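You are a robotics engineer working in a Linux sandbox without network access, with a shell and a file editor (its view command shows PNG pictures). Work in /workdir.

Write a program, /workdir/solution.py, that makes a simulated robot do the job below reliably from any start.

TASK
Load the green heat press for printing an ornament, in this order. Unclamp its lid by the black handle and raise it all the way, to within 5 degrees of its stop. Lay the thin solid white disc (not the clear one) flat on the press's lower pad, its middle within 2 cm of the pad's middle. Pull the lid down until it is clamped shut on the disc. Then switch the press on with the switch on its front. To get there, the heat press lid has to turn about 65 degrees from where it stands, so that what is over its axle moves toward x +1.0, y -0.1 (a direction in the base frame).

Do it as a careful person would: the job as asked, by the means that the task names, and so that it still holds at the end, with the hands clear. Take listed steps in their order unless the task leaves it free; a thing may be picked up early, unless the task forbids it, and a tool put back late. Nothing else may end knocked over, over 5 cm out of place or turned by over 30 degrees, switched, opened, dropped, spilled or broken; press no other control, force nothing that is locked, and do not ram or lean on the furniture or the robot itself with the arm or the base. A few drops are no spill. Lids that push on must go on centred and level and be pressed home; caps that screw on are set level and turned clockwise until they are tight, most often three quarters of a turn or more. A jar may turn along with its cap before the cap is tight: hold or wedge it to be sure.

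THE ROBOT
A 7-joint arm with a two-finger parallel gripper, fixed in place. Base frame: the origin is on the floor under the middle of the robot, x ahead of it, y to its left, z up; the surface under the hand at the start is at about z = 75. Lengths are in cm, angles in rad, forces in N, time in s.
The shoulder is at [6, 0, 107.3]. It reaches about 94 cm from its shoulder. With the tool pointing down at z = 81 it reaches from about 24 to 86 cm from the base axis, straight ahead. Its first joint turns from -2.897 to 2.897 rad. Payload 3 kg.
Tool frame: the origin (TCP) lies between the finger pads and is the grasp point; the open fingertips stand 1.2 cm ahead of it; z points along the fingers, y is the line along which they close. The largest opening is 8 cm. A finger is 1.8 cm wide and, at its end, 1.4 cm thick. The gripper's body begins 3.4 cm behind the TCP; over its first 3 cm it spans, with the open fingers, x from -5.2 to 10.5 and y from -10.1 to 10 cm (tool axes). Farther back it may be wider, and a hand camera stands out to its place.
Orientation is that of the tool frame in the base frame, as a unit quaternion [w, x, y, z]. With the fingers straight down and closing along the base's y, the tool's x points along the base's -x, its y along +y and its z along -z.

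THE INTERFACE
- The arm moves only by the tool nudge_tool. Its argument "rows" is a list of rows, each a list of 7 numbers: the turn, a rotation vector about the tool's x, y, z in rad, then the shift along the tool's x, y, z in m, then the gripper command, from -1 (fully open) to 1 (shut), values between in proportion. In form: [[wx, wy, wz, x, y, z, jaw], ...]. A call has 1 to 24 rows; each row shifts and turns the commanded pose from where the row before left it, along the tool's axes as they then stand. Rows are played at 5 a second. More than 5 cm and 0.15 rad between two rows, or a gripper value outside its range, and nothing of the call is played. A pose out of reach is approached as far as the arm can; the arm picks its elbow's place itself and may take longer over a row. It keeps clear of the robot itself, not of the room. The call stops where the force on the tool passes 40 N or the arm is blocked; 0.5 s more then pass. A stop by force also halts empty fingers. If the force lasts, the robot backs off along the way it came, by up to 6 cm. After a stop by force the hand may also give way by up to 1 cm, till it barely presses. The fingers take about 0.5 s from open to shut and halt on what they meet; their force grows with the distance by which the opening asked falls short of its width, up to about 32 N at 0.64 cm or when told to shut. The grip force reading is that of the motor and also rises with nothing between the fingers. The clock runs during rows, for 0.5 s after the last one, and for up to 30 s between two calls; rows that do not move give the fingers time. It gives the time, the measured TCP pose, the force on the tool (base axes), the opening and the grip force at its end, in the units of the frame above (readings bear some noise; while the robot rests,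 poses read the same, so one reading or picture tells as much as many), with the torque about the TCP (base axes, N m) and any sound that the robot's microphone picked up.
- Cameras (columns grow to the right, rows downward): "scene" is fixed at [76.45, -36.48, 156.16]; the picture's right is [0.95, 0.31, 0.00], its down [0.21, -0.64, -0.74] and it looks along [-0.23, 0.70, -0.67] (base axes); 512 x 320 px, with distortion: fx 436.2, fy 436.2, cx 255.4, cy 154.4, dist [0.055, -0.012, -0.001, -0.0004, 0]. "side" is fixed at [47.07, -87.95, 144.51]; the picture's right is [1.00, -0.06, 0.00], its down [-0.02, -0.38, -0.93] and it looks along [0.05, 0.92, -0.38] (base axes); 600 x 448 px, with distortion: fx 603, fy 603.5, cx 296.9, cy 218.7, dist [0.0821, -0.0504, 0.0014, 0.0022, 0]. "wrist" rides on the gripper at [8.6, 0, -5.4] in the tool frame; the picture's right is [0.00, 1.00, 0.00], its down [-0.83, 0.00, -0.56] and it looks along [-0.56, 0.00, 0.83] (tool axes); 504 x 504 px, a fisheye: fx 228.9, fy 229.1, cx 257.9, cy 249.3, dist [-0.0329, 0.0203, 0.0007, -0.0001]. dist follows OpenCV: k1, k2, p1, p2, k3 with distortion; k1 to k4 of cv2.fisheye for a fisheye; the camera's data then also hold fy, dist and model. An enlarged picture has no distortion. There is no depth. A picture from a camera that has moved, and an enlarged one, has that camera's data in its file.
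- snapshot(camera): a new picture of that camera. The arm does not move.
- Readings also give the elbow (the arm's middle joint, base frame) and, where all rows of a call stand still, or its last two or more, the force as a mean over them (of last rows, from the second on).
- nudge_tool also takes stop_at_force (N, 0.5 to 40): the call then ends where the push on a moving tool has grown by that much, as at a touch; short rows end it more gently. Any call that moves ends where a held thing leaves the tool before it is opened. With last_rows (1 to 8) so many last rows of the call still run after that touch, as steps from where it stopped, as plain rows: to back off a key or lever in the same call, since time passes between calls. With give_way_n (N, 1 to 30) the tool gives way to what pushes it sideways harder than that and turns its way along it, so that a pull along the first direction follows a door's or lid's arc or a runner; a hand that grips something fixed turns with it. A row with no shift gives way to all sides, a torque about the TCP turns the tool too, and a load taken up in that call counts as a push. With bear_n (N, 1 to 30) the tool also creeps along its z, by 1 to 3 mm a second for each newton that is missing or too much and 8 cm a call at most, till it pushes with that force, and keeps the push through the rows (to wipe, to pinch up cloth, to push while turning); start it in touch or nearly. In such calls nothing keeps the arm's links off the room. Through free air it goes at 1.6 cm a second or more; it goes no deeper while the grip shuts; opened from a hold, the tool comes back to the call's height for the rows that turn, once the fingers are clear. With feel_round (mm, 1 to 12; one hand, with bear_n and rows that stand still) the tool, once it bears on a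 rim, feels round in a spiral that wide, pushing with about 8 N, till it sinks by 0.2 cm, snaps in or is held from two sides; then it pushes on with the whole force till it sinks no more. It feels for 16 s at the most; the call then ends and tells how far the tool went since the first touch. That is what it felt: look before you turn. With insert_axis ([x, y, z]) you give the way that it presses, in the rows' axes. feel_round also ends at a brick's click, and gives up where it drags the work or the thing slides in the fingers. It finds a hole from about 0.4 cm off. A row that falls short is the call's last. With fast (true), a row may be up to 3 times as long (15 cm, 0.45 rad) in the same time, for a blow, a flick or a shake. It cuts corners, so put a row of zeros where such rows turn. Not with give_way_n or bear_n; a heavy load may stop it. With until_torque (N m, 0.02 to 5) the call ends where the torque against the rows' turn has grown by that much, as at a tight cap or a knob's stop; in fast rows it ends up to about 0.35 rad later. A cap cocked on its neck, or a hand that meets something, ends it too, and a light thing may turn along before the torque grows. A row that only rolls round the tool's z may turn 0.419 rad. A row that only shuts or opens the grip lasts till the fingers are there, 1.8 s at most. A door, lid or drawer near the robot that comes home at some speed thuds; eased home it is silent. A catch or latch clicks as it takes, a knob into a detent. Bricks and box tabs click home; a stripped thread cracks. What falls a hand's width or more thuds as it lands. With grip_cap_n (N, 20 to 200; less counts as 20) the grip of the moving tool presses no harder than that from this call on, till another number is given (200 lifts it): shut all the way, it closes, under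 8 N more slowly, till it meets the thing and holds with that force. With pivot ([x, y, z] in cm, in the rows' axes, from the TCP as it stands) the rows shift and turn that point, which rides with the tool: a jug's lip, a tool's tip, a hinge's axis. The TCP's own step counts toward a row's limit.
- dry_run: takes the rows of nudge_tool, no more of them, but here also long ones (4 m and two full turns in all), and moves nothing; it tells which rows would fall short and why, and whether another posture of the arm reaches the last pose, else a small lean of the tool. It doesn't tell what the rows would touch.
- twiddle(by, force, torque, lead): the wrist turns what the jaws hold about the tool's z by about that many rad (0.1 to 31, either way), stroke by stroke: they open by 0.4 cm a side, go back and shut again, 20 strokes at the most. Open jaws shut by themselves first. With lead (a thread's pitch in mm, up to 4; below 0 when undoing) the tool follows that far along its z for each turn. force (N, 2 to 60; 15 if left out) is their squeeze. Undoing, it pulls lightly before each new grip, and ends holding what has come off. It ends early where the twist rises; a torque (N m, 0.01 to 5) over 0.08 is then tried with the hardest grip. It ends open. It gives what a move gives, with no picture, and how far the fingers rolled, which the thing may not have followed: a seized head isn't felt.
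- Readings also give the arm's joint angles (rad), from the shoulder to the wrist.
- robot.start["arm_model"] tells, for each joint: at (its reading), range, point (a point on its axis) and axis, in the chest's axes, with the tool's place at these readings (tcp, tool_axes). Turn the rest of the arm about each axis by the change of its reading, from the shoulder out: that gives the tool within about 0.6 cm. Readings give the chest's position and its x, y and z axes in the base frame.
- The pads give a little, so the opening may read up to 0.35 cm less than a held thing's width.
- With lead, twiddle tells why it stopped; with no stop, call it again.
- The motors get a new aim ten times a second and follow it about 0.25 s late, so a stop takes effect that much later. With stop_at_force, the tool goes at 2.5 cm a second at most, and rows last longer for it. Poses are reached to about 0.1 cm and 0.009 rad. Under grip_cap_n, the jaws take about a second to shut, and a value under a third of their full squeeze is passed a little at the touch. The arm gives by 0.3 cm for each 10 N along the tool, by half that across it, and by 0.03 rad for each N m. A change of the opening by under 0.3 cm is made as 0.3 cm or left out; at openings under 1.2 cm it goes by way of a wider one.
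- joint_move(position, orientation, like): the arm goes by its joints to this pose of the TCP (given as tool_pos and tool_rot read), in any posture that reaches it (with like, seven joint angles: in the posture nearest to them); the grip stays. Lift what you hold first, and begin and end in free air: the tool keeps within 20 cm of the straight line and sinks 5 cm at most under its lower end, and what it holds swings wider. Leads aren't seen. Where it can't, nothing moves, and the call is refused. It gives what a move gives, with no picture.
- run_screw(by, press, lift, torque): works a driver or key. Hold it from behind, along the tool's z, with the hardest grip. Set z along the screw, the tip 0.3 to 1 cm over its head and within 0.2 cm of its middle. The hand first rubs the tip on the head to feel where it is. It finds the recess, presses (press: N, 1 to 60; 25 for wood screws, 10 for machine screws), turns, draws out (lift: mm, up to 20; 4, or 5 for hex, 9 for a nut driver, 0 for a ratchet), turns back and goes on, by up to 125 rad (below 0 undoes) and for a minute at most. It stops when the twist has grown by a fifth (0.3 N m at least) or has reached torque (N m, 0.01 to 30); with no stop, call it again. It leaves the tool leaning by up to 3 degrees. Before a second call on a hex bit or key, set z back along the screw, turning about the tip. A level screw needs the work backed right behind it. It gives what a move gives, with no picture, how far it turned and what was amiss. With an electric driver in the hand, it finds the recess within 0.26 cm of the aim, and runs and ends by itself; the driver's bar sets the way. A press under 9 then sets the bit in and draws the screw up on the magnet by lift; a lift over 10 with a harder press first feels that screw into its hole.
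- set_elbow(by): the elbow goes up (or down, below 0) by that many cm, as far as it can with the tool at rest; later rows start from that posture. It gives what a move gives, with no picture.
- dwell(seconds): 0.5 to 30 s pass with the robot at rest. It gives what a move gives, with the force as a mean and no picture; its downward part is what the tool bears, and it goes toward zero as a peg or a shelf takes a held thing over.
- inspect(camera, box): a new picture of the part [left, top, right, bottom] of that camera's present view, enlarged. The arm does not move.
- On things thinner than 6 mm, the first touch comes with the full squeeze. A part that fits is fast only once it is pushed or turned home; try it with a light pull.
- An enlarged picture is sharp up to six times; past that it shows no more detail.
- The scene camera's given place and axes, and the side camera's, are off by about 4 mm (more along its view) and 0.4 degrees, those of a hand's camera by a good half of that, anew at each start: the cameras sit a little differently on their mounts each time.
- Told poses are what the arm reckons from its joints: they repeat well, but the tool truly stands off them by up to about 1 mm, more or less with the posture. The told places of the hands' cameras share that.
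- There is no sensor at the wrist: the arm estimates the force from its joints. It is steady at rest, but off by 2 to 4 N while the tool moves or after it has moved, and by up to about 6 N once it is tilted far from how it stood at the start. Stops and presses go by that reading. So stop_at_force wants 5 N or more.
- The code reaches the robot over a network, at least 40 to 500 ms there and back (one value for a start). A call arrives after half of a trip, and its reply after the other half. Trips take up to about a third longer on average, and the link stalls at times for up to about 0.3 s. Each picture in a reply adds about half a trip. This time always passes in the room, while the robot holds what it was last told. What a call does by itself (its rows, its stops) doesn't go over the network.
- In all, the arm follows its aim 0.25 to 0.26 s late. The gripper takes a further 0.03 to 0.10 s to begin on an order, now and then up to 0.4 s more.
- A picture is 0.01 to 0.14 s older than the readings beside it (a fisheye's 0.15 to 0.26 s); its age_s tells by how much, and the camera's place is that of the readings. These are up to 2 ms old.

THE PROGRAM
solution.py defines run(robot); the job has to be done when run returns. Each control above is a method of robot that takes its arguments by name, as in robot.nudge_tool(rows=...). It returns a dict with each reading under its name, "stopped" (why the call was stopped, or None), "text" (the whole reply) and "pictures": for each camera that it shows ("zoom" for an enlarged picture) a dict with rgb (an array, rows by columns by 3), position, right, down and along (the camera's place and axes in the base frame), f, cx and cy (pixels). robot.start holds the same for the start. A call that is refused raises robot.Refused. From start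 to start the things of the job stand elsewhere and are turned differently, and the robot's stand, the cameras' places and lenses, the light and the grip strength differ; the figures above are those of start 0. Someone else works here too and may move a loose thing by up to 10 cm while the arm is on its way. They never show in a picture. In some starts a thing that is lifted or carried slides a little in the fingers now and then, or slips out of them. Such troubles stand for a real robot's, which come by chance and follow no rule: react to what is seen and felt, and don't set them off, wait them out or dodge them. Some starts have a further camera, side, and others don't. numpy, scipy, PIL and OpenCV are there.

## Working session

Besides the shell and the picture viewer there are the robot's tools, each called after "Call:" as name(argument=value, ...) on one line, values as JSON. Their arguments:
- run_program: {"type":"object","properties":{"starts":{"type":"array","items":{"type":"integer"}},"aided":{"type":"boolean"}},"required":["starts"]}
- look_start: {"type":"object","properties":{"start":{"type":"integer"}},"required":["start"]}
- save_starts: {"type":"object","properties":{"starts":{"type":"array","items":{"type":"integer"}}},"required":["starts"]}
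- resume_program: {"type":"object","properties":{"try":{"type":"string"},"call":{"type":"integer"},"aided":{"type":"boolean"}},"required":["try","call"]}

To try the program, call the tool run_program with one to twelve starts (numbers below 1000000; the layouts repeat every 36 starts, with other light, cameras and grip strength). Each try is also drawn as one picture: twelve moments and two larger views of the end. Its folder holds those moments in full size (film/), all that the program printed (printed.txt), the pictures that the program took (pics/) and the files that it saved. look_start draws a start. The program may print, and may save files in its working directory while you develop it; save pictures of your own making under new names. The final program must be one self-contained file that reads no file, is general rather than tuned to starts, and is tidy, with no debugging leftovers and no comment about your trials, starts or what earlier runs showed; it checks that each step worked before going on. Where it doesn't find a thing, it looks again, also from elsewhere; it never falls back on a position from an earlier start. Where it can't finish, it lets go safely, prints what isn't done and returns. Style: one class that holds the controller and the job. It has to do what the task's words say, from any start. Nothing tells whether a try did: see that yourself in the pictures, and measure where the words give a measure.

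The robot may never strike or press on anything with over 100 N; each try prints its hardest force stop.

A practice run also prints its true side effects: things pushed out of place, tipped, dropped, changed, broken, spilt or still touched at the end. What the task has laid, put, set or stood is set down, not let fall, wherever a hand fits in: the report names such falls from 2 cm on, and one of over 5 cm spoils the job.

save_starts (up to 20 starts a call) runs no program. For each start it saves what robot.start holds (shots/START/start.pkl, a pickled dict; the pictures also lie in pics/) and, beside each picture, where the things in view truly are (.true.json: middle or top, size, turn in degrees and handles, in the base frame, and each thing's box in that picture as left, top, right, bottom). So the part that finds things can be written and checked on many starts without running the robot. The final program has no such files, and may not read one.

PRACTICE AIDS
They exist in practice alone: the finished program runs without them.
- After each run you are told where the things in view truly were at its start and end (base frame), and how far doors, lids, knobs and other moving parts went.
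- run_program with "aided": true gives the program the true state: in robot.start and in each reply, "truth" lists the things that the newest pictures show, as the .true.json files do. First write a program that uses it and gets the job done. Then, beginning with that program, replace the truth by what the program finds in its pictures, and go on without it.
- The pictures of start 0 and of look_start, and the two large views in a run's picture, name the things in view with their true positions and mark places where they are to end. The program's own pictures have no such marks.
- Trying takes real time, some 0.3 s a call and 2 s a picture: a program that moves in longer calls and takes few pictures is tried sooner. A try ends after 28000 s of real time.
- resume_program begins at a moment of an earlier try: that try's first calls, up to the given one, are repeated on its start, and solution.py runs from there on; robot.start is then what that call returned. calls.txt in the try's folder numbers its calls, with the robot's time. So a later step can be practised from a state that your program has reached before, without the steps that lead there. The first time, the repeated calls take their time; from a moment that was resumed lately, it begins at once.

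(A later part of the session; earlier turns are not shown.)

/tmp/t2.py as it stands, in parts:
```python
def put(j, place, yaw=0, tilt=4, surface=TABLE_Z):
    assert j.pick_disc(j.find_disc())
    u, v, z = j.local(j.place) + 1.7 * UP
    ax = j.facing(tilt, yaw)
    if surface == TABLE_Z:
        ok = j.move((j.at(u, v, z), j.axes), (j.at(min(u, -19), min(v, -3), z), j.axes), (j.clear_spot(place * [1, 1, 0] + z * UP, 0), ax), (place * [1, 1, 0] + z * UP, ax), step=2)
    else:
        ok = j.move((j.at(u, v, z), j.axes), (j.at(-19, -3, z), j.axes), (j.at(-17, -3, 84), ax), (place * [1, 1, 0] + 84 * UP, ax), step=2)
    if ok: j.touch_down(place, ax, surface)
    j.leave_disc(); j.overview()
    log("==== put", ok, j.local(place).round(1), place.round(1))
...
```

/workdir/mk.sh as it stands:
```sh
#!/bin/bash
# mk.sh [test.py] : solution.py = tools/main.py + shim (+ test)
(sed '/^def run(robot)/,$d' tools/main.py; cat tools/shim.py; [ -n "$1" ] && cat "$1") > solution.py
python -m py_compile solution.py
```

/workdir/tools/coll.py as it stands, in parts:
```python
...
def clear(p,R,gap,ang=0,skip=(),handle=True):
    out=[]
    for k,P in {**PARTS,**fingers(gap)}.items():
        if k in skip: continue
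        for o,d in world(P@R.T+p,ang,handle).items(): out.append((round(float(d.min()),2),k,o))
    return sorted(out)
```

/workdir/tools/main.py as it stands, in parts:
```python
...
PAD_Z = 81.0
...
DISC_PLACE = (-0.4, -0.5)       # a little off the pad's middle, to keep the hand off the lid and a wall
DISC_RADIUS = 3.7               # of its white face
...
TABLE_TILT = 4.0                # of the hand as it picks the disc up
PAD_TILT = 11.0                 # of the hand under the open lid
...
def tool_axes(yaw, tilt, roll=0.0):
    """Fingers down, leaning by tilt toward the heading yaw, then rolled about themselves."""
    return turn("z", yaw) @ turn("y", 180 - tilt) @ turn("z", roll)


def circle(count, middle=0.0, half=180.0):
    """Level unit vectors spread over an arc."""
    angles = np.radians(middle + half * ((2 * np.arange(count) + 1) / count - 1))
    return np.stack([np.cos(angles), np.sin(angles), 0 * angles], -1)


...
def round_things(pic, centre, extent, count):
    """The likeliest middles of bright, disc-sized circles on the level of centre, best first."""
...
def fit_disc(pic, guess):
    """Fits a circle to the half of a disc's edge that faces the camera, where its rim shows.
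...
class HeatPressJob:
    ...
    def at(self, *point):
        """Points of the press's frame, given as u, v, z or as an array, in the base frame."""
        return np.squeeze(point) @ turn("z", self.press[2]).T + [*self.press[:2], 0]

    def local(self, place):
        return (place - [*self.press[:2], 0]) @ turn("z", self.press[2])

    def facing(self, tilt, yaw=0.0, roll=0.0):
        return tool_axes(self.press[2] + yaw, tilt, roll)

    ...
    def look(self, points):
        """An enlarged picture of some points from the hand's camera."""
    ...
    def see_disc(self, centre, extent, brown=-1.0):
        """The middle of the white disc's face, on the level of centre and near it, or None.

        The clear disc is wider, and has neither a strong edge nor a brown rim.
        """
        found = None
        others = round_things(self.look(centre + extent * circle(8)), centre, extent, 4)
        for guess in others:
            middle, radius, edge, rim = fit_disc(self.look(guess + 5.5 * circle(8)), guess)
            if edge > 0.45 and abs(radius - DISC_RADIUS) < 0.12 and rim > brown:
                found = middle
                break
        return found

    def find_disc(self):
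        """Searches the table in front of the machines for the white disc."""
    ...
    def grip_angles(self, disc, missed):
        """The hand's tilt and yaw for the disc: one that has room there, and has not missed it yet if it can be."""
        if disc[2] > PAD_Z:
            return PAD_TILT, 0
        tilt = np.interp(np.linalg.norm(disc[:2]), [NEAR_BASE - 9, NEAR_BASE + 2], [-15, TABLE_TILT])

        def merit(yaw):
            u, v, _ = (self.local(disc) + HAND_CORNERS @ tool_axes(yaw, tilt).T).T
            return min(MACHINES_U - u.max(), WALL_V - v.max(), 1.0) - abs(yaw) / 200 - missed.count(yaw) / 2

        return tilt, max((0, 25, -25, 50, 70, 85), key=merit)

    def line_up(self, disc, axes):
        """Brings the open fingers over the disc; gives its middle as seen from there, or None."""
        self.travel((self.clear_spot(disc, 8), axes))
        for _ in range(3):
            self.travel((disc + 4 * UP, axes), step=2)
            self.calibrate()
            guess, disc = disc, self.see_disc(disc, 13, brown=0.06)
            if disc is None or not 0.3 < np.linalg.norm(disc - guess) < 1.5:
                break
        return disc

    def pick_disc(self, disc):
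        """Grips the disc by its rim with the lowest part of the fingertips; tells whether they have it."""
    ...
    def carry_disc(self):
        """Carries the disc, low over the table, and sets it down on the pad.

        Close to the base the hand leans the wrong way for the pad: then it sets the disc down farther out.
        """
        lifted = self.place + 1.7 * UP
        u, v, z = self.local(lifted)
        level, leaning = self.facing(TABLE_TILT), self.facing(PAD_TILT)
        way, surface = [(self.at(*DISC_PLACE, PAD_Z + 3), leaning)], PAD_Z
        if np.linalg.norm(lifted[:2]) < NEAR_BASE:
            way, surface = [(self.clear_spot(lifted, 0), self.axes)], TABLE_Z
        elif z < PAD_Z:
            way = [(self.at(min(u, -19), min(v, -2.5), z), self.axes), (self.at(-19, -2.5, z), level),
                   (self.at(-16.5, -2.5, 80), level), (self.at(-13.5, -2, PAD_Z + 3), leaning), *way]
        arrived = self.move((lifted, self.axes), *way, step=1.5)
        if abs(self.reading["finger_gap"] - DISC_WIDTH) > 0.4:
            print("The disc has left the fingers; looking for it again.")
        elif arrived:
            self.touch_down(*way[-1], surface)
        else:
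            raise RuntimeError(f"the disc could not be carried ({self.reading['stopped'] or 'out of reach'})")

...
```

```bash
cd /workdir && export PYTHONPATH=$PYTHONPATH:tools && cat > /tmp/c.py <<'E'
import numpy as np
from coll import clear
import main as m
for u in (-4,-2,-0.4,1,2,3,4):
    for tilt in (11,14,17,20,23,26):
        R=m.tool_axes(0,tilt)
        r=[clear(np.array([u,-1,z]),R,8,65,skip=('tipL','tipR'))[0] for z in (82.3,83.6,85.3)]
        print(u,tilt,r)
E
python /tmp/c.py; cat runs/022_start4/log.txt | tail -32 | cut -c1-200
```

```text
-4 11 [(2.57, 'up', 'pad'), (3.87, 'up', 'pad'), (5.57, 'up', 'pad')]
-4 14 [(2.5, 'up', 'pad'), (3.8, 'up', 'pad'), (5.5, 'up', 'pad')]
-4 17 [(2.43, 'up', 'pad'), (3.73, 'up', 'pad'), (5.43, 'up', 'pad')]
-4 20 [(2.35, 'up', 'pad'), (3.65, 'up', 'pad'), (5.35, 'up', 'pad')]
-4 23 [(2.27, 'up', 'pad'), (3.57, 'up', 'pad'), (5.27, 'up', 'pad')]
-4 26 [(2.19, 'up', 'pad'), (3.49, 'up', 'pad'), (5.19, 'up', 'pad')]
-2 11 [(2.57, 'up', 'pad'), (3.87, 'up', 'pad'), (3.83, 'link', 'lid')]
-2 14 [(2.5, 'up', 'pad'), (3.8, 'up', 'pad'), (4.76, 'link', 'lid')]
-2 17 [(2.43, 'up', 'pad'), (3.73, 'up', 'pad'), (5.43, 'up', 'pad')]
-2 20 [(2.35, 'up', 'pad'), (3.65, 'up', 'pad'), (5.35, 'up', 'pad')]
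-2 23 [(2.27, 'up', 'pad'), (3.57, 'up', 'pad'), (5.27, 'up', 'pad')]
-2 26 [(2.19, 'up', 'pad'), (3.49, 'up', 'pad'), (5.19, 'up', 'pad')]
-0.4 11 [(2.57, 'up', 'pad'), (2.6, 'link', 'lid'), (2.25, 'link', 'lid')]
-0.4 14 [(2.5, 'up', 'pad'), (3.62, 'link', 'lid'), (3.23, 'link', 'lid')]
-0.4 17 [(2.43, 'up', 'pad'), (3.73, 'up', 'pad'), (4.16, 'link', 'lid')]
-0.4 20 [(2.35, 'up', 'pad'), (3.65, 'up', 'pad'), (5.11, 'link', 'lid')]
-0.4 23 [(2.27, 'up', 'pad'), (3.57, 'up', 'pad'), (5.27, 'up', 'pad')]
-0.4 26 [(2.19, 'up', 'pad'), (3.49, 'up', 'pad'), (5.19, 'up', 'pad')]
1 11 [(1.43, 'link', 'lid'), (1.22, 'link', 'lid'), (0.86, 'link', 'lid')]
1 14 [(2.5, 'up', 'pad'), (2.29, 'link', 'lid'), (1.87, 'link', 'lid')]
1 17 [(2.43, 'up', 'pad'), (3.32, 'link', 'lid'), (2.85, 'link', 'lid')]
1 20 [(2.35, 'up', 'pad'), (3.65, 'up', 'pad'), (3.77, 'link', 'lid')]
1 23 [(2.27, 'up', 'pad'), (3.57, 'up', 'pad'), (4.28, 'box', 'lid')]
1 26 [(2.19, 'up', 'pad'), (3.29, 'cam', 'pad'), (4.64, 'box', 'lid')]
2 11 [(0.48, 'link', 'lid'), (0.23, 'link', 'lid'), (-0.06, 'link', 'lid')]
2 14 [(1.61, 'link', 'lid'), (1.34, 'link', 'lid'), (0.88, 'link', 'lid')]
2 17 [(2.43, 'up', 'pad'), (2.38, 'link', 'lid'), (1.89, 'link', 'lid')]
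2 20 [(2.35, 'up', 'pad'), (3.42, 'link', 'lid'), (2.85, 'link', 'lid')]
2 23 [(2.12, 'cam', 'pad'), (3.32, 'cam', 'pad'), (3.38, 'box', 'lid')]
2 26 [(1.65, 'cam', 'pad'), (2.79, 'cam', 'pad'), (3.74, 'box', 'lid')]
3 11 [(-0.43, 'link', 'lid'), (-0.49, 'link', 'lid'), (-0.73, 'link', 'lid')]
3 14 [(0.65, 'link', 'lid'), (0.35, 'link', 'lid'), (-0.05, 'link', 'lid')]
3 17 [(1.79, 'link', 'lid'), (1.46, 'link', 'lid'), (0.91, 'link', 'lid')]
3 20 [(2.35, 'up', 'pad'), (2.49, 'link', 'lid'), (1.92, 'link', 'lid')]
3 23 [(1.86, 'cam', 'pad'), (3.16, 'cam', 'pad'), (2.47, 'box', 'lid')]
3 26 [(1.3, 'cam', 'pad'), (2.6, 'cam', 'pad'), (2.83, 'box', 'lid')]
4 11 [(-0.85, 'link', 'lid'), (-0.84, 'link', 'lid'), (-0.83, 'link', 'lid')]
4 14 [(-0.26, 'link', 'lid'), (-0.43, 'link', 'lid'), (-0.76, 'link', 'lid')]
4 17 [(0.84, 'link', 'lid'), (0.46, 'link', 'lid'), (-0.01, 'link', 'lid')]
4 20 [(1.99, 'link', 'lid'), (1.58, 'link', 'lid'), (0.95, 'link', 'lid')]
4 23 [(1.86, 'cam', 'pad'), (2.28, 'box', 'lid'), (1.57, 'box', 'lid')]
4 26 [(1.3, 'cam', 'pad'), (2.6, 'cam', 'pad'), (1.92, 'box', 'lid')]
 21  40.2 leave_handle<open_lid    [-24.97  -6.   109.96] F [1. 1. 1.] gap 7.95 elb [-75. -26. 139.] q [ 0.2  -0.48  0.3   2.66 -0.35  0.42 -0.17]  
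 22  42.8 overview<open_lid        [-25.98  -4.04 111.97] F [-0.  0. -0.] gap 7.95 elb [-78. -24. 138.] q [ 0.04 -0.56  0.52  2.63 -0.1   0.48  0.65]  
   fit dark 2 [73.16 26.79 -0.17] 0.84
   fit yellow 1 [65.46] 0.42
 24  45.2 find_disc<put            [-29.99 -20.02 111.93] F [ 1.  2. -0.] gap 7.95 elb [-77. -28. 138.] q [ 0.11 -0.56  0.06  2.49  0.04  1.21  0.15]  
   disc [-30.6  -18.15  75.3 ] r 3.73 e 0.95 b 0.10
 27  48.6 line_up<pick_disc        [-30.48 -18.08  83.2 ] F [0. 1. 0.] gap 7.95 elb [-57. -25. 138.] q [ 0.09  0.05  0.12  2.84 -0.11  0.18  0.33]  
 28  50.1 line_up<pick_disc        [-30.66 -18.23  79.34] F [-2. -0. -1.] gap 7.95 elb [-53. -24. 136.] q [ 0.16  0.21  0.02  2.81 -0.26  0.06  0.43]  
   fit dark 2 [ 0.04  0.05 -0.06] 0.86
   disc [-30.68 -18.09  75.3 ] r 3.73 e 0.91 b 0.20
 32  52.4 pick_disc<put            [-30.65 -18.15  77.68] F [ 1.  0. -1.] gap 7.95 elb [-51. -24. 135.] q [ 0.21  0.28 -0.03  2.79 -0.28  0.01  0.46]  
 33  54.0 touch_down<pick_disc     [-30.67 -18.12  76.9 ] F [ 1.  3. -0.] gap 7.95 elb [-50. -23. 135.] q [ 0.23  0.31 -0.05  2.78 -0.28 -0.02  0.46]  
 34  55.3 touch_down<pick_disc     [-30.6  -18.11  76.73] F [1. 1. 0.] gap 7.95 elb [-50. -23. 135.] q [ 0.23  0.31 -0.05  2.78 -0.28 -0.02  0.46]  
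 35  58.8 touch_down<pick_disc     [-30.56 -18.08  76.32] F [ 1.  1. -1.] gap 7.95 elb [-49. -23. 134.] q [ 0.24  0.33 -0.06  2.77 -0.28 -0.03  0.46] STOP stopped in row 14: the force on the tool chan
 36  60.5 set_gap<pick_disc        [-30.56 -18.09  76.32] F [ 1.  2. -1.] gap 7.42 elb [-49. -23. 134.] q [ 0.24  0.33 -0.06  2.77 -0.28 -0.03  0.46]  
 37  66.0 put<run                  [-0.29 -3.14 84.03] F [-1.  2.  1.] gap 7.42 elb [-42. -18. 126.] q [ 0.34  0.7   0.    1.74 -0.19  0.48  0.51]  
 38  67.3 put<run                  [ 1.52 -3.13 84.01] F [-1.  2. -0.] gap 7.42 elb [-41. -18. 125.] q [ 0.33  0.74  0.01  1.66 -0.18  0.51  0.49]  
 39  69.2 touch_down<put           [ 1.61 -3.09 83.  ] F [ 0. -0.  0.] gap 7.42 elb [-41. -18. 124.] q [ 0.33  0.76  0.01  1.65 -0.18  0.5   0.49]  
 40  70.4 touch_down<put           [ 1.61 -3.08 82.89] F [0. 0. 2.] gap 7.42 elb [-41. -18. 124.] q [ 0.33  0.77  0.01  1.65 -0.18  0.5   0.49]  
 41  73.9 touch_down<put           [ 1.62 -3.1  82.46] F [0. 1. 3.] gap 7.42 elb [-41. -18. 124.] q [ 0.33  0.78  0.01  1.65 -0.18  0.49  0.49] STOP stopped in row 14: the force on the tool changed by
 42  75.1 set_gap<leave_disc       [ 1.62 -3.1  82.46] F [0. 1. 2.] gap 8.0 elb [-41. -18. 124.] q [ 0.33  0.78  0.01  1.65 -0.18  0.49  0.49]  
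 43  78.6 leave_disc<put           [-17.01  -3.13  90.46] F [0. 0. 1.] gap 8.0 elb [-54. -21. 136.] q [ 0.47  0.21 -0.03  2.35 -0.28  0.37  0.7 ]  
 44  80.8 overview<put             [-26.02  -4.01 112.06] F [-0.  1.  1.] gap 8.0 elb [-74. -30. 139.] q [ 0.5  -0.49  0.05  2.61 -0.56  0.56  0.96]  
   fit dark 2 [73.03 26.84 -0.28] 0.82
   fit yellow 1 [65.46] 0.41
==== put True [ 1.6 -3.1  0. ] [74.7 23.8  0. ]
   disc [ 1.99 -3.15 81.3 ] r 3.78 e 0.99 b 0.35
 48  84.2 line_up<pick_disc        [-17.04  -3.1   89.28] F [0. 2. 0.] gap 8.0 elb [-53. -20. 136.] q [ 0.46  0.24 -0.02  2.33 -0.2   0.41  0.63]  
 49  87.2 line_up<pick_disc        [ 1.91 -3.2  85.22] F [-0.  2.  0.] gap 8.0 elb [-41. -18. 125.] q [ 0.33  0.74  0.01  1.61 -0.12  0.61  0.43] STOP stopped in row 12: the arm was blocked (hand on s
 50  88.2 set_gap<let_go           [ 1.9  -3.18 85.24] F [-0.  2.  0.] gap 8.0 elb [-41. -18. 125.] q [ 0.33  0.74  0.01  1.61 -0.12  0.61  0.43]  
 51  90.0 back_off<let_go          [ 0.36 -3.15 93.14] F [-1.  3. -1.] gap 8.0 elb [-44. -19. 129.] q [ 0.34  0.57  0.01  1.68 -0.11  0.71  0.43]  
False
```

```bash
cd /workdir && cat runs/*/log.txt | grep '   disc' | sed 's/.*\] //' | awk '{printf "%s %s %s\n",$2,$4,$6}' | sort -k3 -n | awk '{printf "%s | ", $0} NR%8==0{print ""}' | head -40; ls runs | wc -l; grep -B6 -A3 'b 0.05' runs/022_start15/log.txt | cut -c1-160
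```

```text
3.25 0.18 -0.19 | 3.40 0.19 -0.17 | 3.42 0.18 -0.16 | 3.79 0.18 -0.16 | 3.72 0.18 -0.15 | 3.73 0.16 -0.15 | 3.78 0.17 -0.15 | 3.64 0.18 -0.14 | 
3.75 0.17 -0.14 | 3.76 0.17 -0.14 | 3.78 0.18 -0.14 | 4.00 0.18 -0.14 | 3.84 0.16 -0.13 | 3.93 0.17 -0.13 | 3.94 0.19 -0.13 | 4.09 0.17 -0.13 | 
3.90 0.16 -0.12 | 3.91 0.16 -0.12 | 3.96 0.16 -0.12 | 3.97 0.17 -0.12 | 3.78 0.17 -0.11 | 3.33 0.14 -0.10 | 3.84 0.15 -0.10 | 4.13 0.16 -0.10 | 
3.78 0.37 -0.02 | 3.85 0.44 -0.02 | 3.93 0.07 -0.01 | 3.45 0.17 0.00 | 3.46 0.24 -0.00 | 3.69 0.10 0.00 | 3.88 0.04 0.00 | 3.88 0.05 0.00 | 
4.08 0.07 -0.00 | 4.12 0.06 0.00 | 3.66 0.41 0.01 | 4.00 0.34 0.01 | 3.52 0.20 0.03 | 3.75 0.87 0.05 | 3.69 0.87 0.07 | 3.71 0.90 0.09 | 
3.71 0.85 0.10 | 3.73 0.95 0.10 | 3.75 0.95 0.10 | 3.71 0.96 0.11 | 3.73 0.94 0.11 | 3.73 0.95 0.11 | 3.73 0.98 0.11 | 3.73 0.97 0.12 | 
3.73 0.98 0.12 | 3.73 0.98 0.12 | 3.71 0.86 0.13 | 3.72 0.87 0.13 | 3.73 0.96 0.13 | 3.73 0.97 0.13 | 3.75 0.94 0.13 | 3.70 0.87 0.14 | 
3.73 0.96 0.14 | 3.73 0.96 0.14 | 3.73 0.96 0.14 | 3.73 0.96 0.14 | 3.73 0.97 0.14 | 3.73 0.97 0.14 | 3.73 0.97 0.14 | 3.73 0.98 0.14 | 
3.75 0.96 0.14 | 3.73 0.94 0.15 | 3.73 0.97 0.15 | 3.73 0.97 0.15 | 3.75 0.96 0.15 | 3.75 0.96 0.15 | 3.75 0.97 0.15 | 3.69 0.89 0.16 | 
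3.70 0.89 0.16 | 3.71 0.97 0.16 | 3.72 0.87 0.16 | 3.72 0.89 0.16 | 3.71 0.87 0.17 | 3.71 0.88 0.17 | 3.71 0.89 0.17 | 3.73 0.95 0.17 | 
3.73 0.95 0.17 | 3.73 0.97 0.17 | 3.70 0.87 0.18 | 3.70 0.90 0.18 | 3.73 0.98 0.18 | 3.70 0.89 0.19 | 3.70 0.90 0.19 | 3.70 0.90 0.19 | 
3.72 0.86 0.19 | 3.73 0.97 0.19 | 3.75 0.96 0.19 | 3.75 0.96 0.19 | 3.75 0.96 0.19 | 3.70 0.92 0.20 | 3.70 0.92 0.20 | 3.71 0.88 0.20 | 
3.71 0.90 0.20 | 3.72 0.87 0.20 | 3.73 0.91 0.20 | 3.73 0.97 0.20 | 3.75 0.97 0.20 | 3.69 0.90 0.21 | 3.69 0.92 0.21 | 3.70 0.84 0.21 | 
3.70 0.88 0.21 | 3.70 0.88 0.21 | 3.70 0.90 0.21 | 3.70 0.90 0.21 | 3.72 0.88 0.21 | 3.73 0.89 0.21 | 3.73 0.90 0.21 | 3.73 0.91 0.21 | 
3.73 0.97 0.21 | 3.69 0.90 0.22 | 3.70 0.88 0.22 | 3.70 0.92 0.22 | 3.69 0.90 0.23 | 3.69 0.91 0.23 | 3.72 0.94 0.23 | 3.70 0.91 0.24 | 
3.73 0.98 0.24 | 3.73 0.98 0.24 | 3.72 0.91 0.25 | 3.73 0.89 0.25 | 3.70 0.92 0.26 | 3.72 0.93 0.26 | 3.75 0.94 0.26 | 3.59 0.66 0.27 | 
3.70 0.92 0.27 | 3.75 0.98 0.28 | 3.76 0.99 0.32 | 3.76 0.99 0.33 | 3.76 0.99 0.33 | 3.76 0.99 0.33 | 3.76 0.99 0.33 | 3.77 0.99 0.33 | 
3.75 0.99 0.34 | 3.76 0.99 0.34 | 3.76 0.99 0.34 | 3.76 0.99 0.34 | 3.76 0.99 0.34 | 3.76 0.99 0.34 | 3.76 0.99 0.34 | 3.76 0.99 0.34 | 
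3.77 0.99 0.34 | 3.77 0.99 0.34 | 3.78 0.99 0.34 | 3.78 0.99 0.34 | 3.79 0.99 0.34 | 3.79 0.99 0.34 | 3.75 0.99 0.35 | 3.76 0.99 0.35 | 
3.76 0.99 0.35 | 3.76 0.99 0.35 | 3.76 0.99 0.35 | 3.77 0.99 0.35 | 3.78 0.99 0.35 | 3.78 0.99 0.35 | 3.76 0.99 0.36 | 3.76 0.99 0.36 | 
3.78 0.99 0.36 | 3.79 0.99 0.38 | 80
   fit yellow 1 [64.38] 0.4
 24  53.9 find_disc<put            [-29.99 -20.08 112.01] F [-1.  2.  0.] gap 8.0 elb [-71. -44. 139.] q [ 0.44 -0.45  0.05  2.4   0.03  1.19  0.52]  
   disc [-16.46 -48.69  75.3 ] r 3.73 e 0.98 b 0.24
 27  59.1 line_up<pick_disc        [-17.02 -48.76  83.23] F [-2.  1.  0.] gap 8.0 elb [-49. -41. 136.] q [ 0.09  0.28 -0.25  2.48  0.24  0.33 -0.34]  
 28  61.2 line_up<pick_disc        [-16.49 -48.71  79.24] F [0. 3. 1.] gap 8.0 elb [-45. -41. 133.] q [ 0.04  0.4  -0.18  2.43  0.31  0.26 -0.39]  
   fit dark 2 [ 0.02  0.02 -0.02] 0.75
   disc [-23.76 -52.36  75.3 ] r 3.75 e 0.87 b 0.05
   disc [ -3.1  -55.25  75.3 ] r 3.66 e 0.41 b 0.01
   disc [ -7.02 -45.57  75.3 ] r 3.78 e 0.37 b -0.02
   disc [-11.73 -50.94  75.3 ] r 3.69 e 0.10 b 0.00
```

```bash
cd /workdir && python - <<'E'
s=open('tools/main.py').read()
s=s.replace("self.see_disc(disc, 13, brown=0.06)","self.see_disc(disc, 13, brown=0.03)")
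s=s.replace("""        if disc[2] > PAD_Z:
            return PAD_TILT, 0
""","""        if disc[2] > PAD_Z:
            return np.interp(self.local(disc)[0], [DISC_PLACE[0], 4], [PAD_TILT, 24]), 0
""")
s=s.replace("""        level, leaning = self.facing(TABLE_TILT), self.facing(PAD_TILT)
        way, surface = [(self.at(*DISC_PLACE, PAD_Z + 3), leaning)], PAD_Z
""","""        level, leaning = self.facing(TABLE_TILT), self.facing(PAD_TILT) if z < PAD_Z else self.axes
        way, surface = [(self.at(*DISC_PLACE, PAD_Z + 3), leaning)], PAD_Z
""")
s=s.replace("""        found = None
        others = round_things(self.look(centre + extent * circle(8)), centre, extent, 4)
        for guess in others:
            middle, radius, edge, rim = fit_disc(self.look(guess + 5.5 * circle(8)), guess)
            if edge > 0.45 and abs(radius - DISC_RADIUS) < 0.12 and rim > brown:
                found = middle
                break
        return found
""","""        for guess in round_things(self.look(centre + extent * circle(8)), centre, extent, 4):
            middle, radius, edge, rim = fit_disc(self.look(guess + 5.5 * circle(8)), guess)
            if edge > 0.5 and abs(radius - DISC_RADIUS) < 0.12 and rim > brown:
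                return middle
        return None
""")
open('tools/main.py','w').write(s)
t=open('/tmp/t2.py').read()
t=t.replace("    assert j.pick_disc(j.find_disc())\n","    assert any(j.pick_disc(j.find_disc()) for _ in range(3))\n")
open('/tmp/t2.py','w').write(t)
E
./mk.sh /tmp/t2.py; grep -h '   disc' runs/*/log.txt | awk '$NF>0.03' | sed 's/.*\] //' | awk '{print $4}' | sort -n | head -5
```

```text
0.66
0.84
0.85
0.86
0.86
```

Call:
run_program(starts=[15,4])

```text
start 15: the program ran to its end; ended at 167 s after 84 calls; force stops 0; side effects: none; picture: runs/023_start15/film.png
truly, at the start (base frame, cm): heat press lid middle [73.8, 39.0, 84.0], turned to -0.0 degrees (shut 0.0, open 65.0); white print blank middle [54.8, -9.3, 75.1], turned 54.0 degrees; start key middle [78.0, 4.0, 98.7], slid to -0.0 (shut 0.0, open 0.2); engraver switch middle [73.3, -1.3, 95.0], slid to 0.0 (shut 0.0, open 1.4)
truly, at the end (base frame, cm): heat press lid middle [81.8, 38.6, 98.5], turned to 65.0 degrees (shut 0.0, open 65.0); white print blank middle [72.4, 38.3, 81.1], turned 51.0 degrees; heat press pad top [73.2, 39.0, 81.0], turned -92.0 degrees; heat press switch middle [63.4, 35.1, 77.1], slid to 0.0 (shut 0.0, open 1.4)
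truly, parts that move: heat press lid turns from 0 (shut) to 65 (open) degrees: -0 at the start, -0 to 65 on the way, 65 at the end; start key slides from 0 (shut) to 2 (open) mm: -0 at the start, -0 to -0 on the way, -0 at the end; engraver switch slides from 0 (shut) to 14 (open) mm: 0 at the start, 0 to 0 on the way, 0 at the end; heat press switch slides from 0 (shut) to 14 (open) mm: 0 at the start, 0 to 0 on the way, 0 at the end; engraver drawer slides from 0 (shut) to 155 (open) mm: 0 at the start, 0 to 0 on the way, 0 at the end; turntable switch slides from 0 (shut) to 14 (open) mm: 0 at the start, 0 to 0 on the way, 0 at the end; turntable plate turns from 0 (shut) to 360 (open) degrees: 0 at the start, 0 to 0 on the way, 0 at the end; kitchen scale tare button slides from 0 (shut) to 2 (open) mm: -0 at the start, -0 to -0 on the way, -0 at the end

start 4: the program ran to its end; ended at 116 s after 67 calls; force stops 0; side effects: none; picture: runs/023_start4/film.png
truly, at the start (base frame, cm): heat press lid middle [73.6, 27.0, 84.0], turned to -0.0 degrees (shut 0.0, open 65.0); white print blank middle [42.4, 8.8, 75.1], turned -27.0 degrees; heat press switch middle [63.4, 22.7, 77.1], slid to 0.0 (shut 0.0, open 1.4)
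truly, at the end (base frame, cm): heat press lid middle [81.6, 27.0, 98.5], turned to 65.0 degrees (shut 0.0, open 65.0); white print blank middle [71.8, 26.3, 81.1], turned -27.0 degrees; heat press pad top [73.0, 27.0, 81.0], turned -90.0 degrees; heat press switch middle [63.3, 22.6, 77.1], slid to 0.0 (shut 0.0, open 1.4); start key middle [78.0, -1.0, 98.7], slid to -0.0 (shut 0.0, open 0.2); engraver switch middle [73.4, -6.3, 95.0], slid to 0.0 (shut 0.0, open 1.4)
truly, parts that move: heat press lid turns from 0 (shut) to 65 (open) degrees: -0 at the start, -0 to 65 on the way, 65 at the end; heat press switch slides from 0 (shut) to 14 (open) mm: 0 at the start, 0 to 0 on the way, 0 at the end; engraver switch slides from 0 (shut) to 14 (open) mm: 0 at the start, 0 to 0 on the way, 0 at the end; start key slides from 0 (shut) to 2 (open) mm: -0 at the start, -0 to -0 on the way, -0 at the end; engraver drawer slides from 0 (shut) to 155 (open) mm: 0 at the start, 0 to 0 on the way, 0 at the end; turntable switch slides from 0 (shut) to 14 (open) mm: 0 at the start, 0 to 0 on the way, 0 at the end; turntable plate turns from 0 (shut) to 360 (open) degrees: 0 at the start, 0 to 0 on the way, 0 at the end
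```

```bash
cd /workdir && tail -n +24 runs/023_start15/log.txt | cut -c1-190; echo; tail -n 22 runs/023_start4/log.txt | cut -c1-190
```

```text
 27  59.1 line_up<pick_disc        [-17.05 -48.9   83.23] F [-2.  1.  0.] gap 8.0 elb [-49. -42. 136.] q [ 0.09  0.27 -0.25  2.48  0.23  0.34 -0.32]  
 28  61.2 line_up<pick_disc        [-16.23 -48.86  79.23] F [0. 3. 1.] gap 8.0 elb [-45. -42. 133.] q [ 0.04  0.4  -0.18  2.43  0.3   0.26 -0.37]  
   fit dark 2 [-0.02  0.02 -0.02] 0.75
   disc [-16.4  -41.79  75.3 ] r 3.70 e 0.89 b 0.22
 32  64.9 set_gap<leave_disc       [-16.23 -48.86  79.23] F [0. 3. 1.] gap 8.0 elb [-45. -42. 133.] q [ 0.04  0.4  -0.18  2.43  0.3   0.26 -0.37]  
 33  67.3 leave_disc<pick_disc     [-17.   -48.9   87.16] F [-2.  2.  1.] gap 8.0 elb [-52. -42. 137.] q [ 0.12  0.17 -0.3   2.49  0.14  0.43 -0.25]  
 34  69.3 line_up<pick_disc        [-17.04 -41.83  83.19] F [-2.  1.  0.] gap 8.0 elb [-49. -40. 136.] q [ 0.2   0.26 -0.22  2.5   0.18  0.32 -0.13]  
 35  71.3 line_up<pick_disc        [-16.34 -41.81  79.18] F [-0.  1.  1.] gap 8.0 elb [-46. -39. 133.] q [ 0.19  0.39 -0.19  2.45  0.28  0.25 -0.21]  
   fit dark 2 [ 0.   -0.01  0.01] 0.79
   disc [ -6.75 -45.42  75.3 ] r 3.64 e 0.41 b -0.01
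   disc [-16.35 -41.72  75.3 ] r 3.72 e 0.89 b 0.17
 40  76.2 pick_disc<<genexpr>      [-16.31 -41.77  77.5 ] F [-2.  0.  1.] gap 8.0 elb [-44. -39. 132.] q [ 0.16  0.44 -0.16  2.44  0.3   0.21 -0.23]  
 41  78.2 touch_down<pick_disc     [-16.21 -41.76  76.78] F [-1.  1.  2.] gap 8.0 elb [-44. -39. 132.] q [ 0.15  0.46 -0.14  2.43  0.31  0.2  -0.24]  
 42  79.8 touch_down<pick_disc     [-16.21 -41.76  76.68] F [-2.  0.  0.] gap 8.0 elb [-44. -39. 132.] q [ 0.15  0.47 -0.14  2.43  0.31  0.2  -0.24]  
 43  83.4 touch_down<pick_disc     [-16.19 -41.76  76.29] F [-2.  2.  0.] gap 8.0 elb [-43. -39. 132.] q [ 0.15  0.48 -0.14  2.42  0.32  0.19 -0.24] STOP stopped in row 13: the force on the 
 44  85.0 set_gap<pick_disc        [-16.19 -41.77  76.29] F [-2.  1. -0.] gap 7.36 elb [-43. -39. 132.] q [ 0.14  0.48 -0.14  2.42  0.32  0.19 -0.24]  
 45  90.9 put<run                  [-22.    -1.34  77.99] F [-2.  0.  0.] gap 7.36 elb [-45. -27. 129.] q [ 0.56  0.6   0.14  2.08 -0.09  0.41 -0.61]  
 46  92.9 put<run                  [-22.     3.54  78.02] F [-1.  0.  0.] gap 7.36 elb [-45. -25. 127.] q [ 0.62  0.67  0.14  1.95 -0.09  0.48 -0.54]  
 47  95.1 touch_down<put           [-22.02   3.51  76.9 ] F [-1.  2.  2.] gap 7.36 elb [-45. -24. 126.] q [ 0.62  0.69  0.13  1.94 -0.1   0.46 -0.54]  
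 48  96.8 touch_down<put           [-22.02   3.51  76.81] F [-2.  1.  1.] gap 7.36 elb [-45. -24. 126.] q [ 0.62  0.7   0.13  1.94 -0.1   0.46 -0.54]  
 49 101.2 touch_down<put           [-21.97   3.55  76.3 ] F [-1.  2.  1.] gap 7.36 elb [-45. -24. 126.] q [ 0.63  0.71  0.13  1.93 -0.1   0.45 -0.54] STOP stopped in row 17: the force on the
 50 102.9 set_gap<leave_disc       [-21.97   3.56  76.3 ] F [-1.  2.  0.] gap 8.0 elb [-45. -24. 126.] q [ 0.63  0.71  0.13  1.93 -0.1   0.45 -0.54]  
 51 105.7 leave_disc<put           [-22.    -3.03  84.31] F [-3.  3.  1.] gap 8.0 elb [-48. -30. 133.] q [ 0.5   0.43  0.18  2.15 -0.06  0.51 -0.64]  
 52 109.4 overview<put             [-25.96  -4.04 112.01] F [0. 1. 2.] gap 8.0 elb [-65. -40. 140.] q [ 0.66 -0.22  0.15  2.32 -0.66  0.72  1.29]  
   fit dark 2 [72.82 38.81 -2.35] 0.83
   fit yellow 1 [64.33] 0.4
==== put True [-22.    3.5   0. ] [51.  43.3  0. ]
   disc [-5.6   3.62 81.3 ] r 3.91 e 0.18 b -0.15
   disc [-8.1  -4.63 81.3 ] r 3.66 e 0.21 b 0.01
 57 115.0 find_disc<load_disc      [-30.03 -20.03 111.98] F [-1.  1.  1.] gap 8.0 elb [-69. -47. 139.] q [ 0.74 -0.46 -0.2   2.4  -0.1   1.19  0.64]  
   disc [-22.34   3.22  75.3 ] r 3.71 e 0.97 b 0.18
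 60 120.5 line_up<pick_disc        [-22.34  -3.03  83.23] F [-1.  2.  2.] gap 8.0 elb [-51. -26. 132.] q [ 0.82  0.45 -0.12  2.15  0.21  0.5  -0.92]  
 61 122.6 line_up<pick_disc        [-22.35   3.24  79.29] F [-1.  0. -0.] gap 8.0 elb [-49. -22. 128.] q [ 0.86  0.63 -0.09  1.97  0.21  0.5  -0.83]  
   fit dark 2 [ 0.04 -0.01  0.  ] 0.68
   disc [-21.98   3.39  75.3 ] r 3.72 e 0.90 b 0.18
 65 126.6 line_up<pick_disc        [-21.97   3.42  79.3 ] F [-2.  1.  0.] gap 8.0 elb [-49. -22. 128.] q [ 0.86  0.64 -0.09  1.95  0.2   0.51 -0.83]  
   fit dark 2 [-0.01 -0.02  0.01] 0.67
   disc [-21.98   3.4   75.3 ] r 3.71 e 0.90 b 0.16
 69 130.6 pick_disc<load_disc      [-21.99   3.53  77.56] F [-0.  2.  1.] gap 8.0 elb [-48. -22. 127.] q [ 0.85  0.68 -0.08  1.94  0.21  0.48 -0.84]  
 70 132.7 touch_down<pick_disc     [-21.9    3.56  76.86] F [-1.  3.  0.] gap 8.0 elb [-48. -21. 126.] q [ 0.85  0.69 -0.08  1.93  0.21  0.48 -0.84]  
 71 134.2 touch_down<pick_disc     [-21.91   3.55  76.77] F [-1.  2. -0.] gap 8.0 elb [-48. -21. 126.] q [ 0.84  0.7  -0.08  1.93  0.21  0.47 -0.84]  
 72 138.0 touch_down<pick_disc     [-21.95   3.58  76.3 ] F [-1.  2.  0.] gap 8.0 elb [-48. -21. 126.] q [ 0.87  0.71 -0.1   1.92  0.24  0.47 -0.86] STOP stopped in row 14: the force on the 
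 73 139.6 set_gap<pick_disc        [-21.93   3.59  76.3 ] F [ 0.  2. -0.] gap 7.38 elb [-48. -21. 126.] q [ 0.87  0.71 -0.1   1.92  0.24  0.47 -0.86]  
 74 145.4 carry_disc<load_disc     [-14.95  -2.31  81.94] F [-2.  1.  1.] gap 7.38 elb [-52. -19. 127.] q [ 1.14  0.68 -0.52  1.94  0.45  0.54  0.4 ]  
 75 149.0 carry_disc<load_disc     [-0.44 -0.49 84.01] F [-1.  1.  0.] gap 7.38 elb [-45. -19. 119.] q [ 0.92  0.96 -0.51  1.36  0.43  0.76  0.39]  
 76 151.3 touch_down<carry_disc    [-0.39 -0.53 82.95] F [0. 2. 2.] gap 7.38 elb [-44. -19. 119.] q [ 0.91  0.98 -0.5   1.35  0.43  0.75  0.39]  
 77 152.8 touch_down<carry_disc    [-0.41 -0.5  82.83] F [-1.  2.  1.] gap 7.38 elb [-44. -19. 119.] q [ 0.91  0.98 -0.5   1.35  0.43  0.75  0.39]  
 78 157.0 touch_down<carry_disc    [-0.4  -0.53 82.4 ] F [-1.  2.  1.] gap 7.38 elb [-44. -19. 118.] q [ 0.9   0.99 -0.49  1.35  0.43  0.74  0.39] STOP stopped in row 16: the force on the to
 79 158.6 set_gap<leave_disc       [-0.39 -0.54 82.4 ] F [-1.  2.  0.] gap 8.0 elb [-44. -19. 118.] q [ 0.9   0.99 -0.49  1.35  0.43  0.74  0.39]  
 80 162.3 leave_disc<load_disc     [-17.04  -2.94  90.38] F [-1.  1. -0.] gap 8.0 elb [-56. -23. 133.] q [ 1.31  0.46 -0.67  2.08  0.28  0.56  0.53]  
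 81 164.9 overview<load_disc       [-25.94  -3.96 112.03] F [-0.  2.  2.] gap 8.0 elb [-57. -46. 139.] q [ 1.78 -0.34 -0.89  2.28 -0.98  0.93  1.48]  
   fit dark 2 [72.79 38.79 -2.35] 0.82
   fit yellow 1 [64.19] 0.41
   disc [-0.74 -0.7  81.3 ] r 3.75 e 0.99 b 0.35
True

==== put True [ 1.5 -3.   0. ] [74.6 23.8  0. ]
   disc [ 1.9  -2.97 81.3 ] r 3.77 e 0.99 b 0.35
 48  85.6 line_up<pick_disc        [-17.01  -2.91  89.28] F [-1.  1.  2.] gap 8.0 elb [-53. -21. 136.] q [ 0.39  0.24  0.03  2.37 -0.5   0.28  0.88]  
 49  88.7 line_up<pick_disc        [ 1.96 -2.87 85.27] F [-1.  2.  0.] gap 8.0 elb [-41. -19. 126.] q [ 0.26  0.72  0.09  1.69 -0.35  0.46  0.61]  
   fit dark 2 [-0.02  0.   -0.01] 0.67
   disc [ 1.89 -2.93 81.3 ] r 3.79 e 0.99 b 0.31
 53  91.0 pick_disc<load_disc      [ 2.54 -2.91 83.64] F [-1.  1.  1.] gap 8.0 elb [-40. -19. 124.] q [ 0.26  0.77  0.08  1.65 -0.35  0.45  0.61]  
 54  92.4 touch_down<pick_disc     [ 2.57 -2.83 83.05] F [-1.  3.  1.] gap 8.0 elb [-40. -19. 124.] q [ 0.26  0.78  0.08  1.65 -0.35  0.44  0.61]  
 55  93.7 touch_down<pick_disc     [ 2.58 -2.83 82.94] F [0. 2. 1.] gap 8.0 elb [-40. -19. 124.] q [ 0.27  0.78  0.07  1.65 -0.35  0.44  0.61]  
 56  97.5 touch_down<pick_disc     [ 2.58 -2.81 82.49] F [-1.  1.  3.] gap 8.0 elb [-40. -19. 124.] q [ 0.27  0.79  0.07  1.64 -0.35  0.44  0.61] STOP stopped in row 16: the force on the too
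 57  99.2 set_gap<pick_disc        [ 2.58 -2.81 82.49] F [-0.  1.  2.] gap 7.37 elb [-40. -19. 124.] q [ 0.27  0.79  0.07  1.64 -0.35  0.44  0.61]  
 58 101.3 carry_disc<load_disc     [-0.4  -0.53 83.98] F [-0.  2. -0.] gap 7.37 elb [-42. -18. 126.] q [ 0.32  0.71  0.06  1.74 -0.37  0.42  0.68]  
 59 103.1 touch_down<carry_disc    [-0.42 -0.55 83.09] F [-2.  2.  2.] gap 7.37 elb [-41. -18. 125.] q [ 0.32  0.73  0.05  1.74 -0.37  0.41  0.68]  
 60 104.4 touch_down<carry_disc    [-0.41 -0.55 82.95] F [-2.  1.  2.] gap 7.37 elb [-41. -18. 125.] q [ 0.33  0.73  0.05  1.74 -0.37  0.4   0.68]  
 61 108.6 touch_down<carry_disc    [-0.36 -0.53 82.48] F [-2. -0.  7.] gap 7.37 elb [-41. -18. 125.] q [ 0.33  0.74  0.05  1.73 -0.37  0.4   0.68]  
 62 109.7 set_gap<leave_disc       [-0.36 -0.48 82.48] F [-1.  0.  5.] gap 7.99 elb [-41. -18. 125.] q [ 0.33  0.74  0.05  1.73 -0.38  0.4   0.68]  
 63 112.9 leave_disc<load_disc     [-17.1   -2.95  90.27] F [1. 1. 1.] gap 8.0 elb [-54. -21. 137.] q [ 0.42  0.21  0.01  2.38 -0.46  0.29  0.85]  
 64 115.2 overview<load_disc       [-25.92  -3.98 112.02] F [-1.  1.  1.] gap 8.0 elb [-74. -30. 139.] q [ 0.48 -0.48  0.07  2.61 -0.55  0.56  0.95]  
   fit dark 2 [73.16 26.88 -0.17] 0.84
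   fit yellow 1 [65.59] 0.42
   disc [-1.07 -0.6  81.3 ] r 3.77 e 0.99 b 0.35
True
```

```bash
cd /workdir && ./mk.sh
```

```text
(no output)
```

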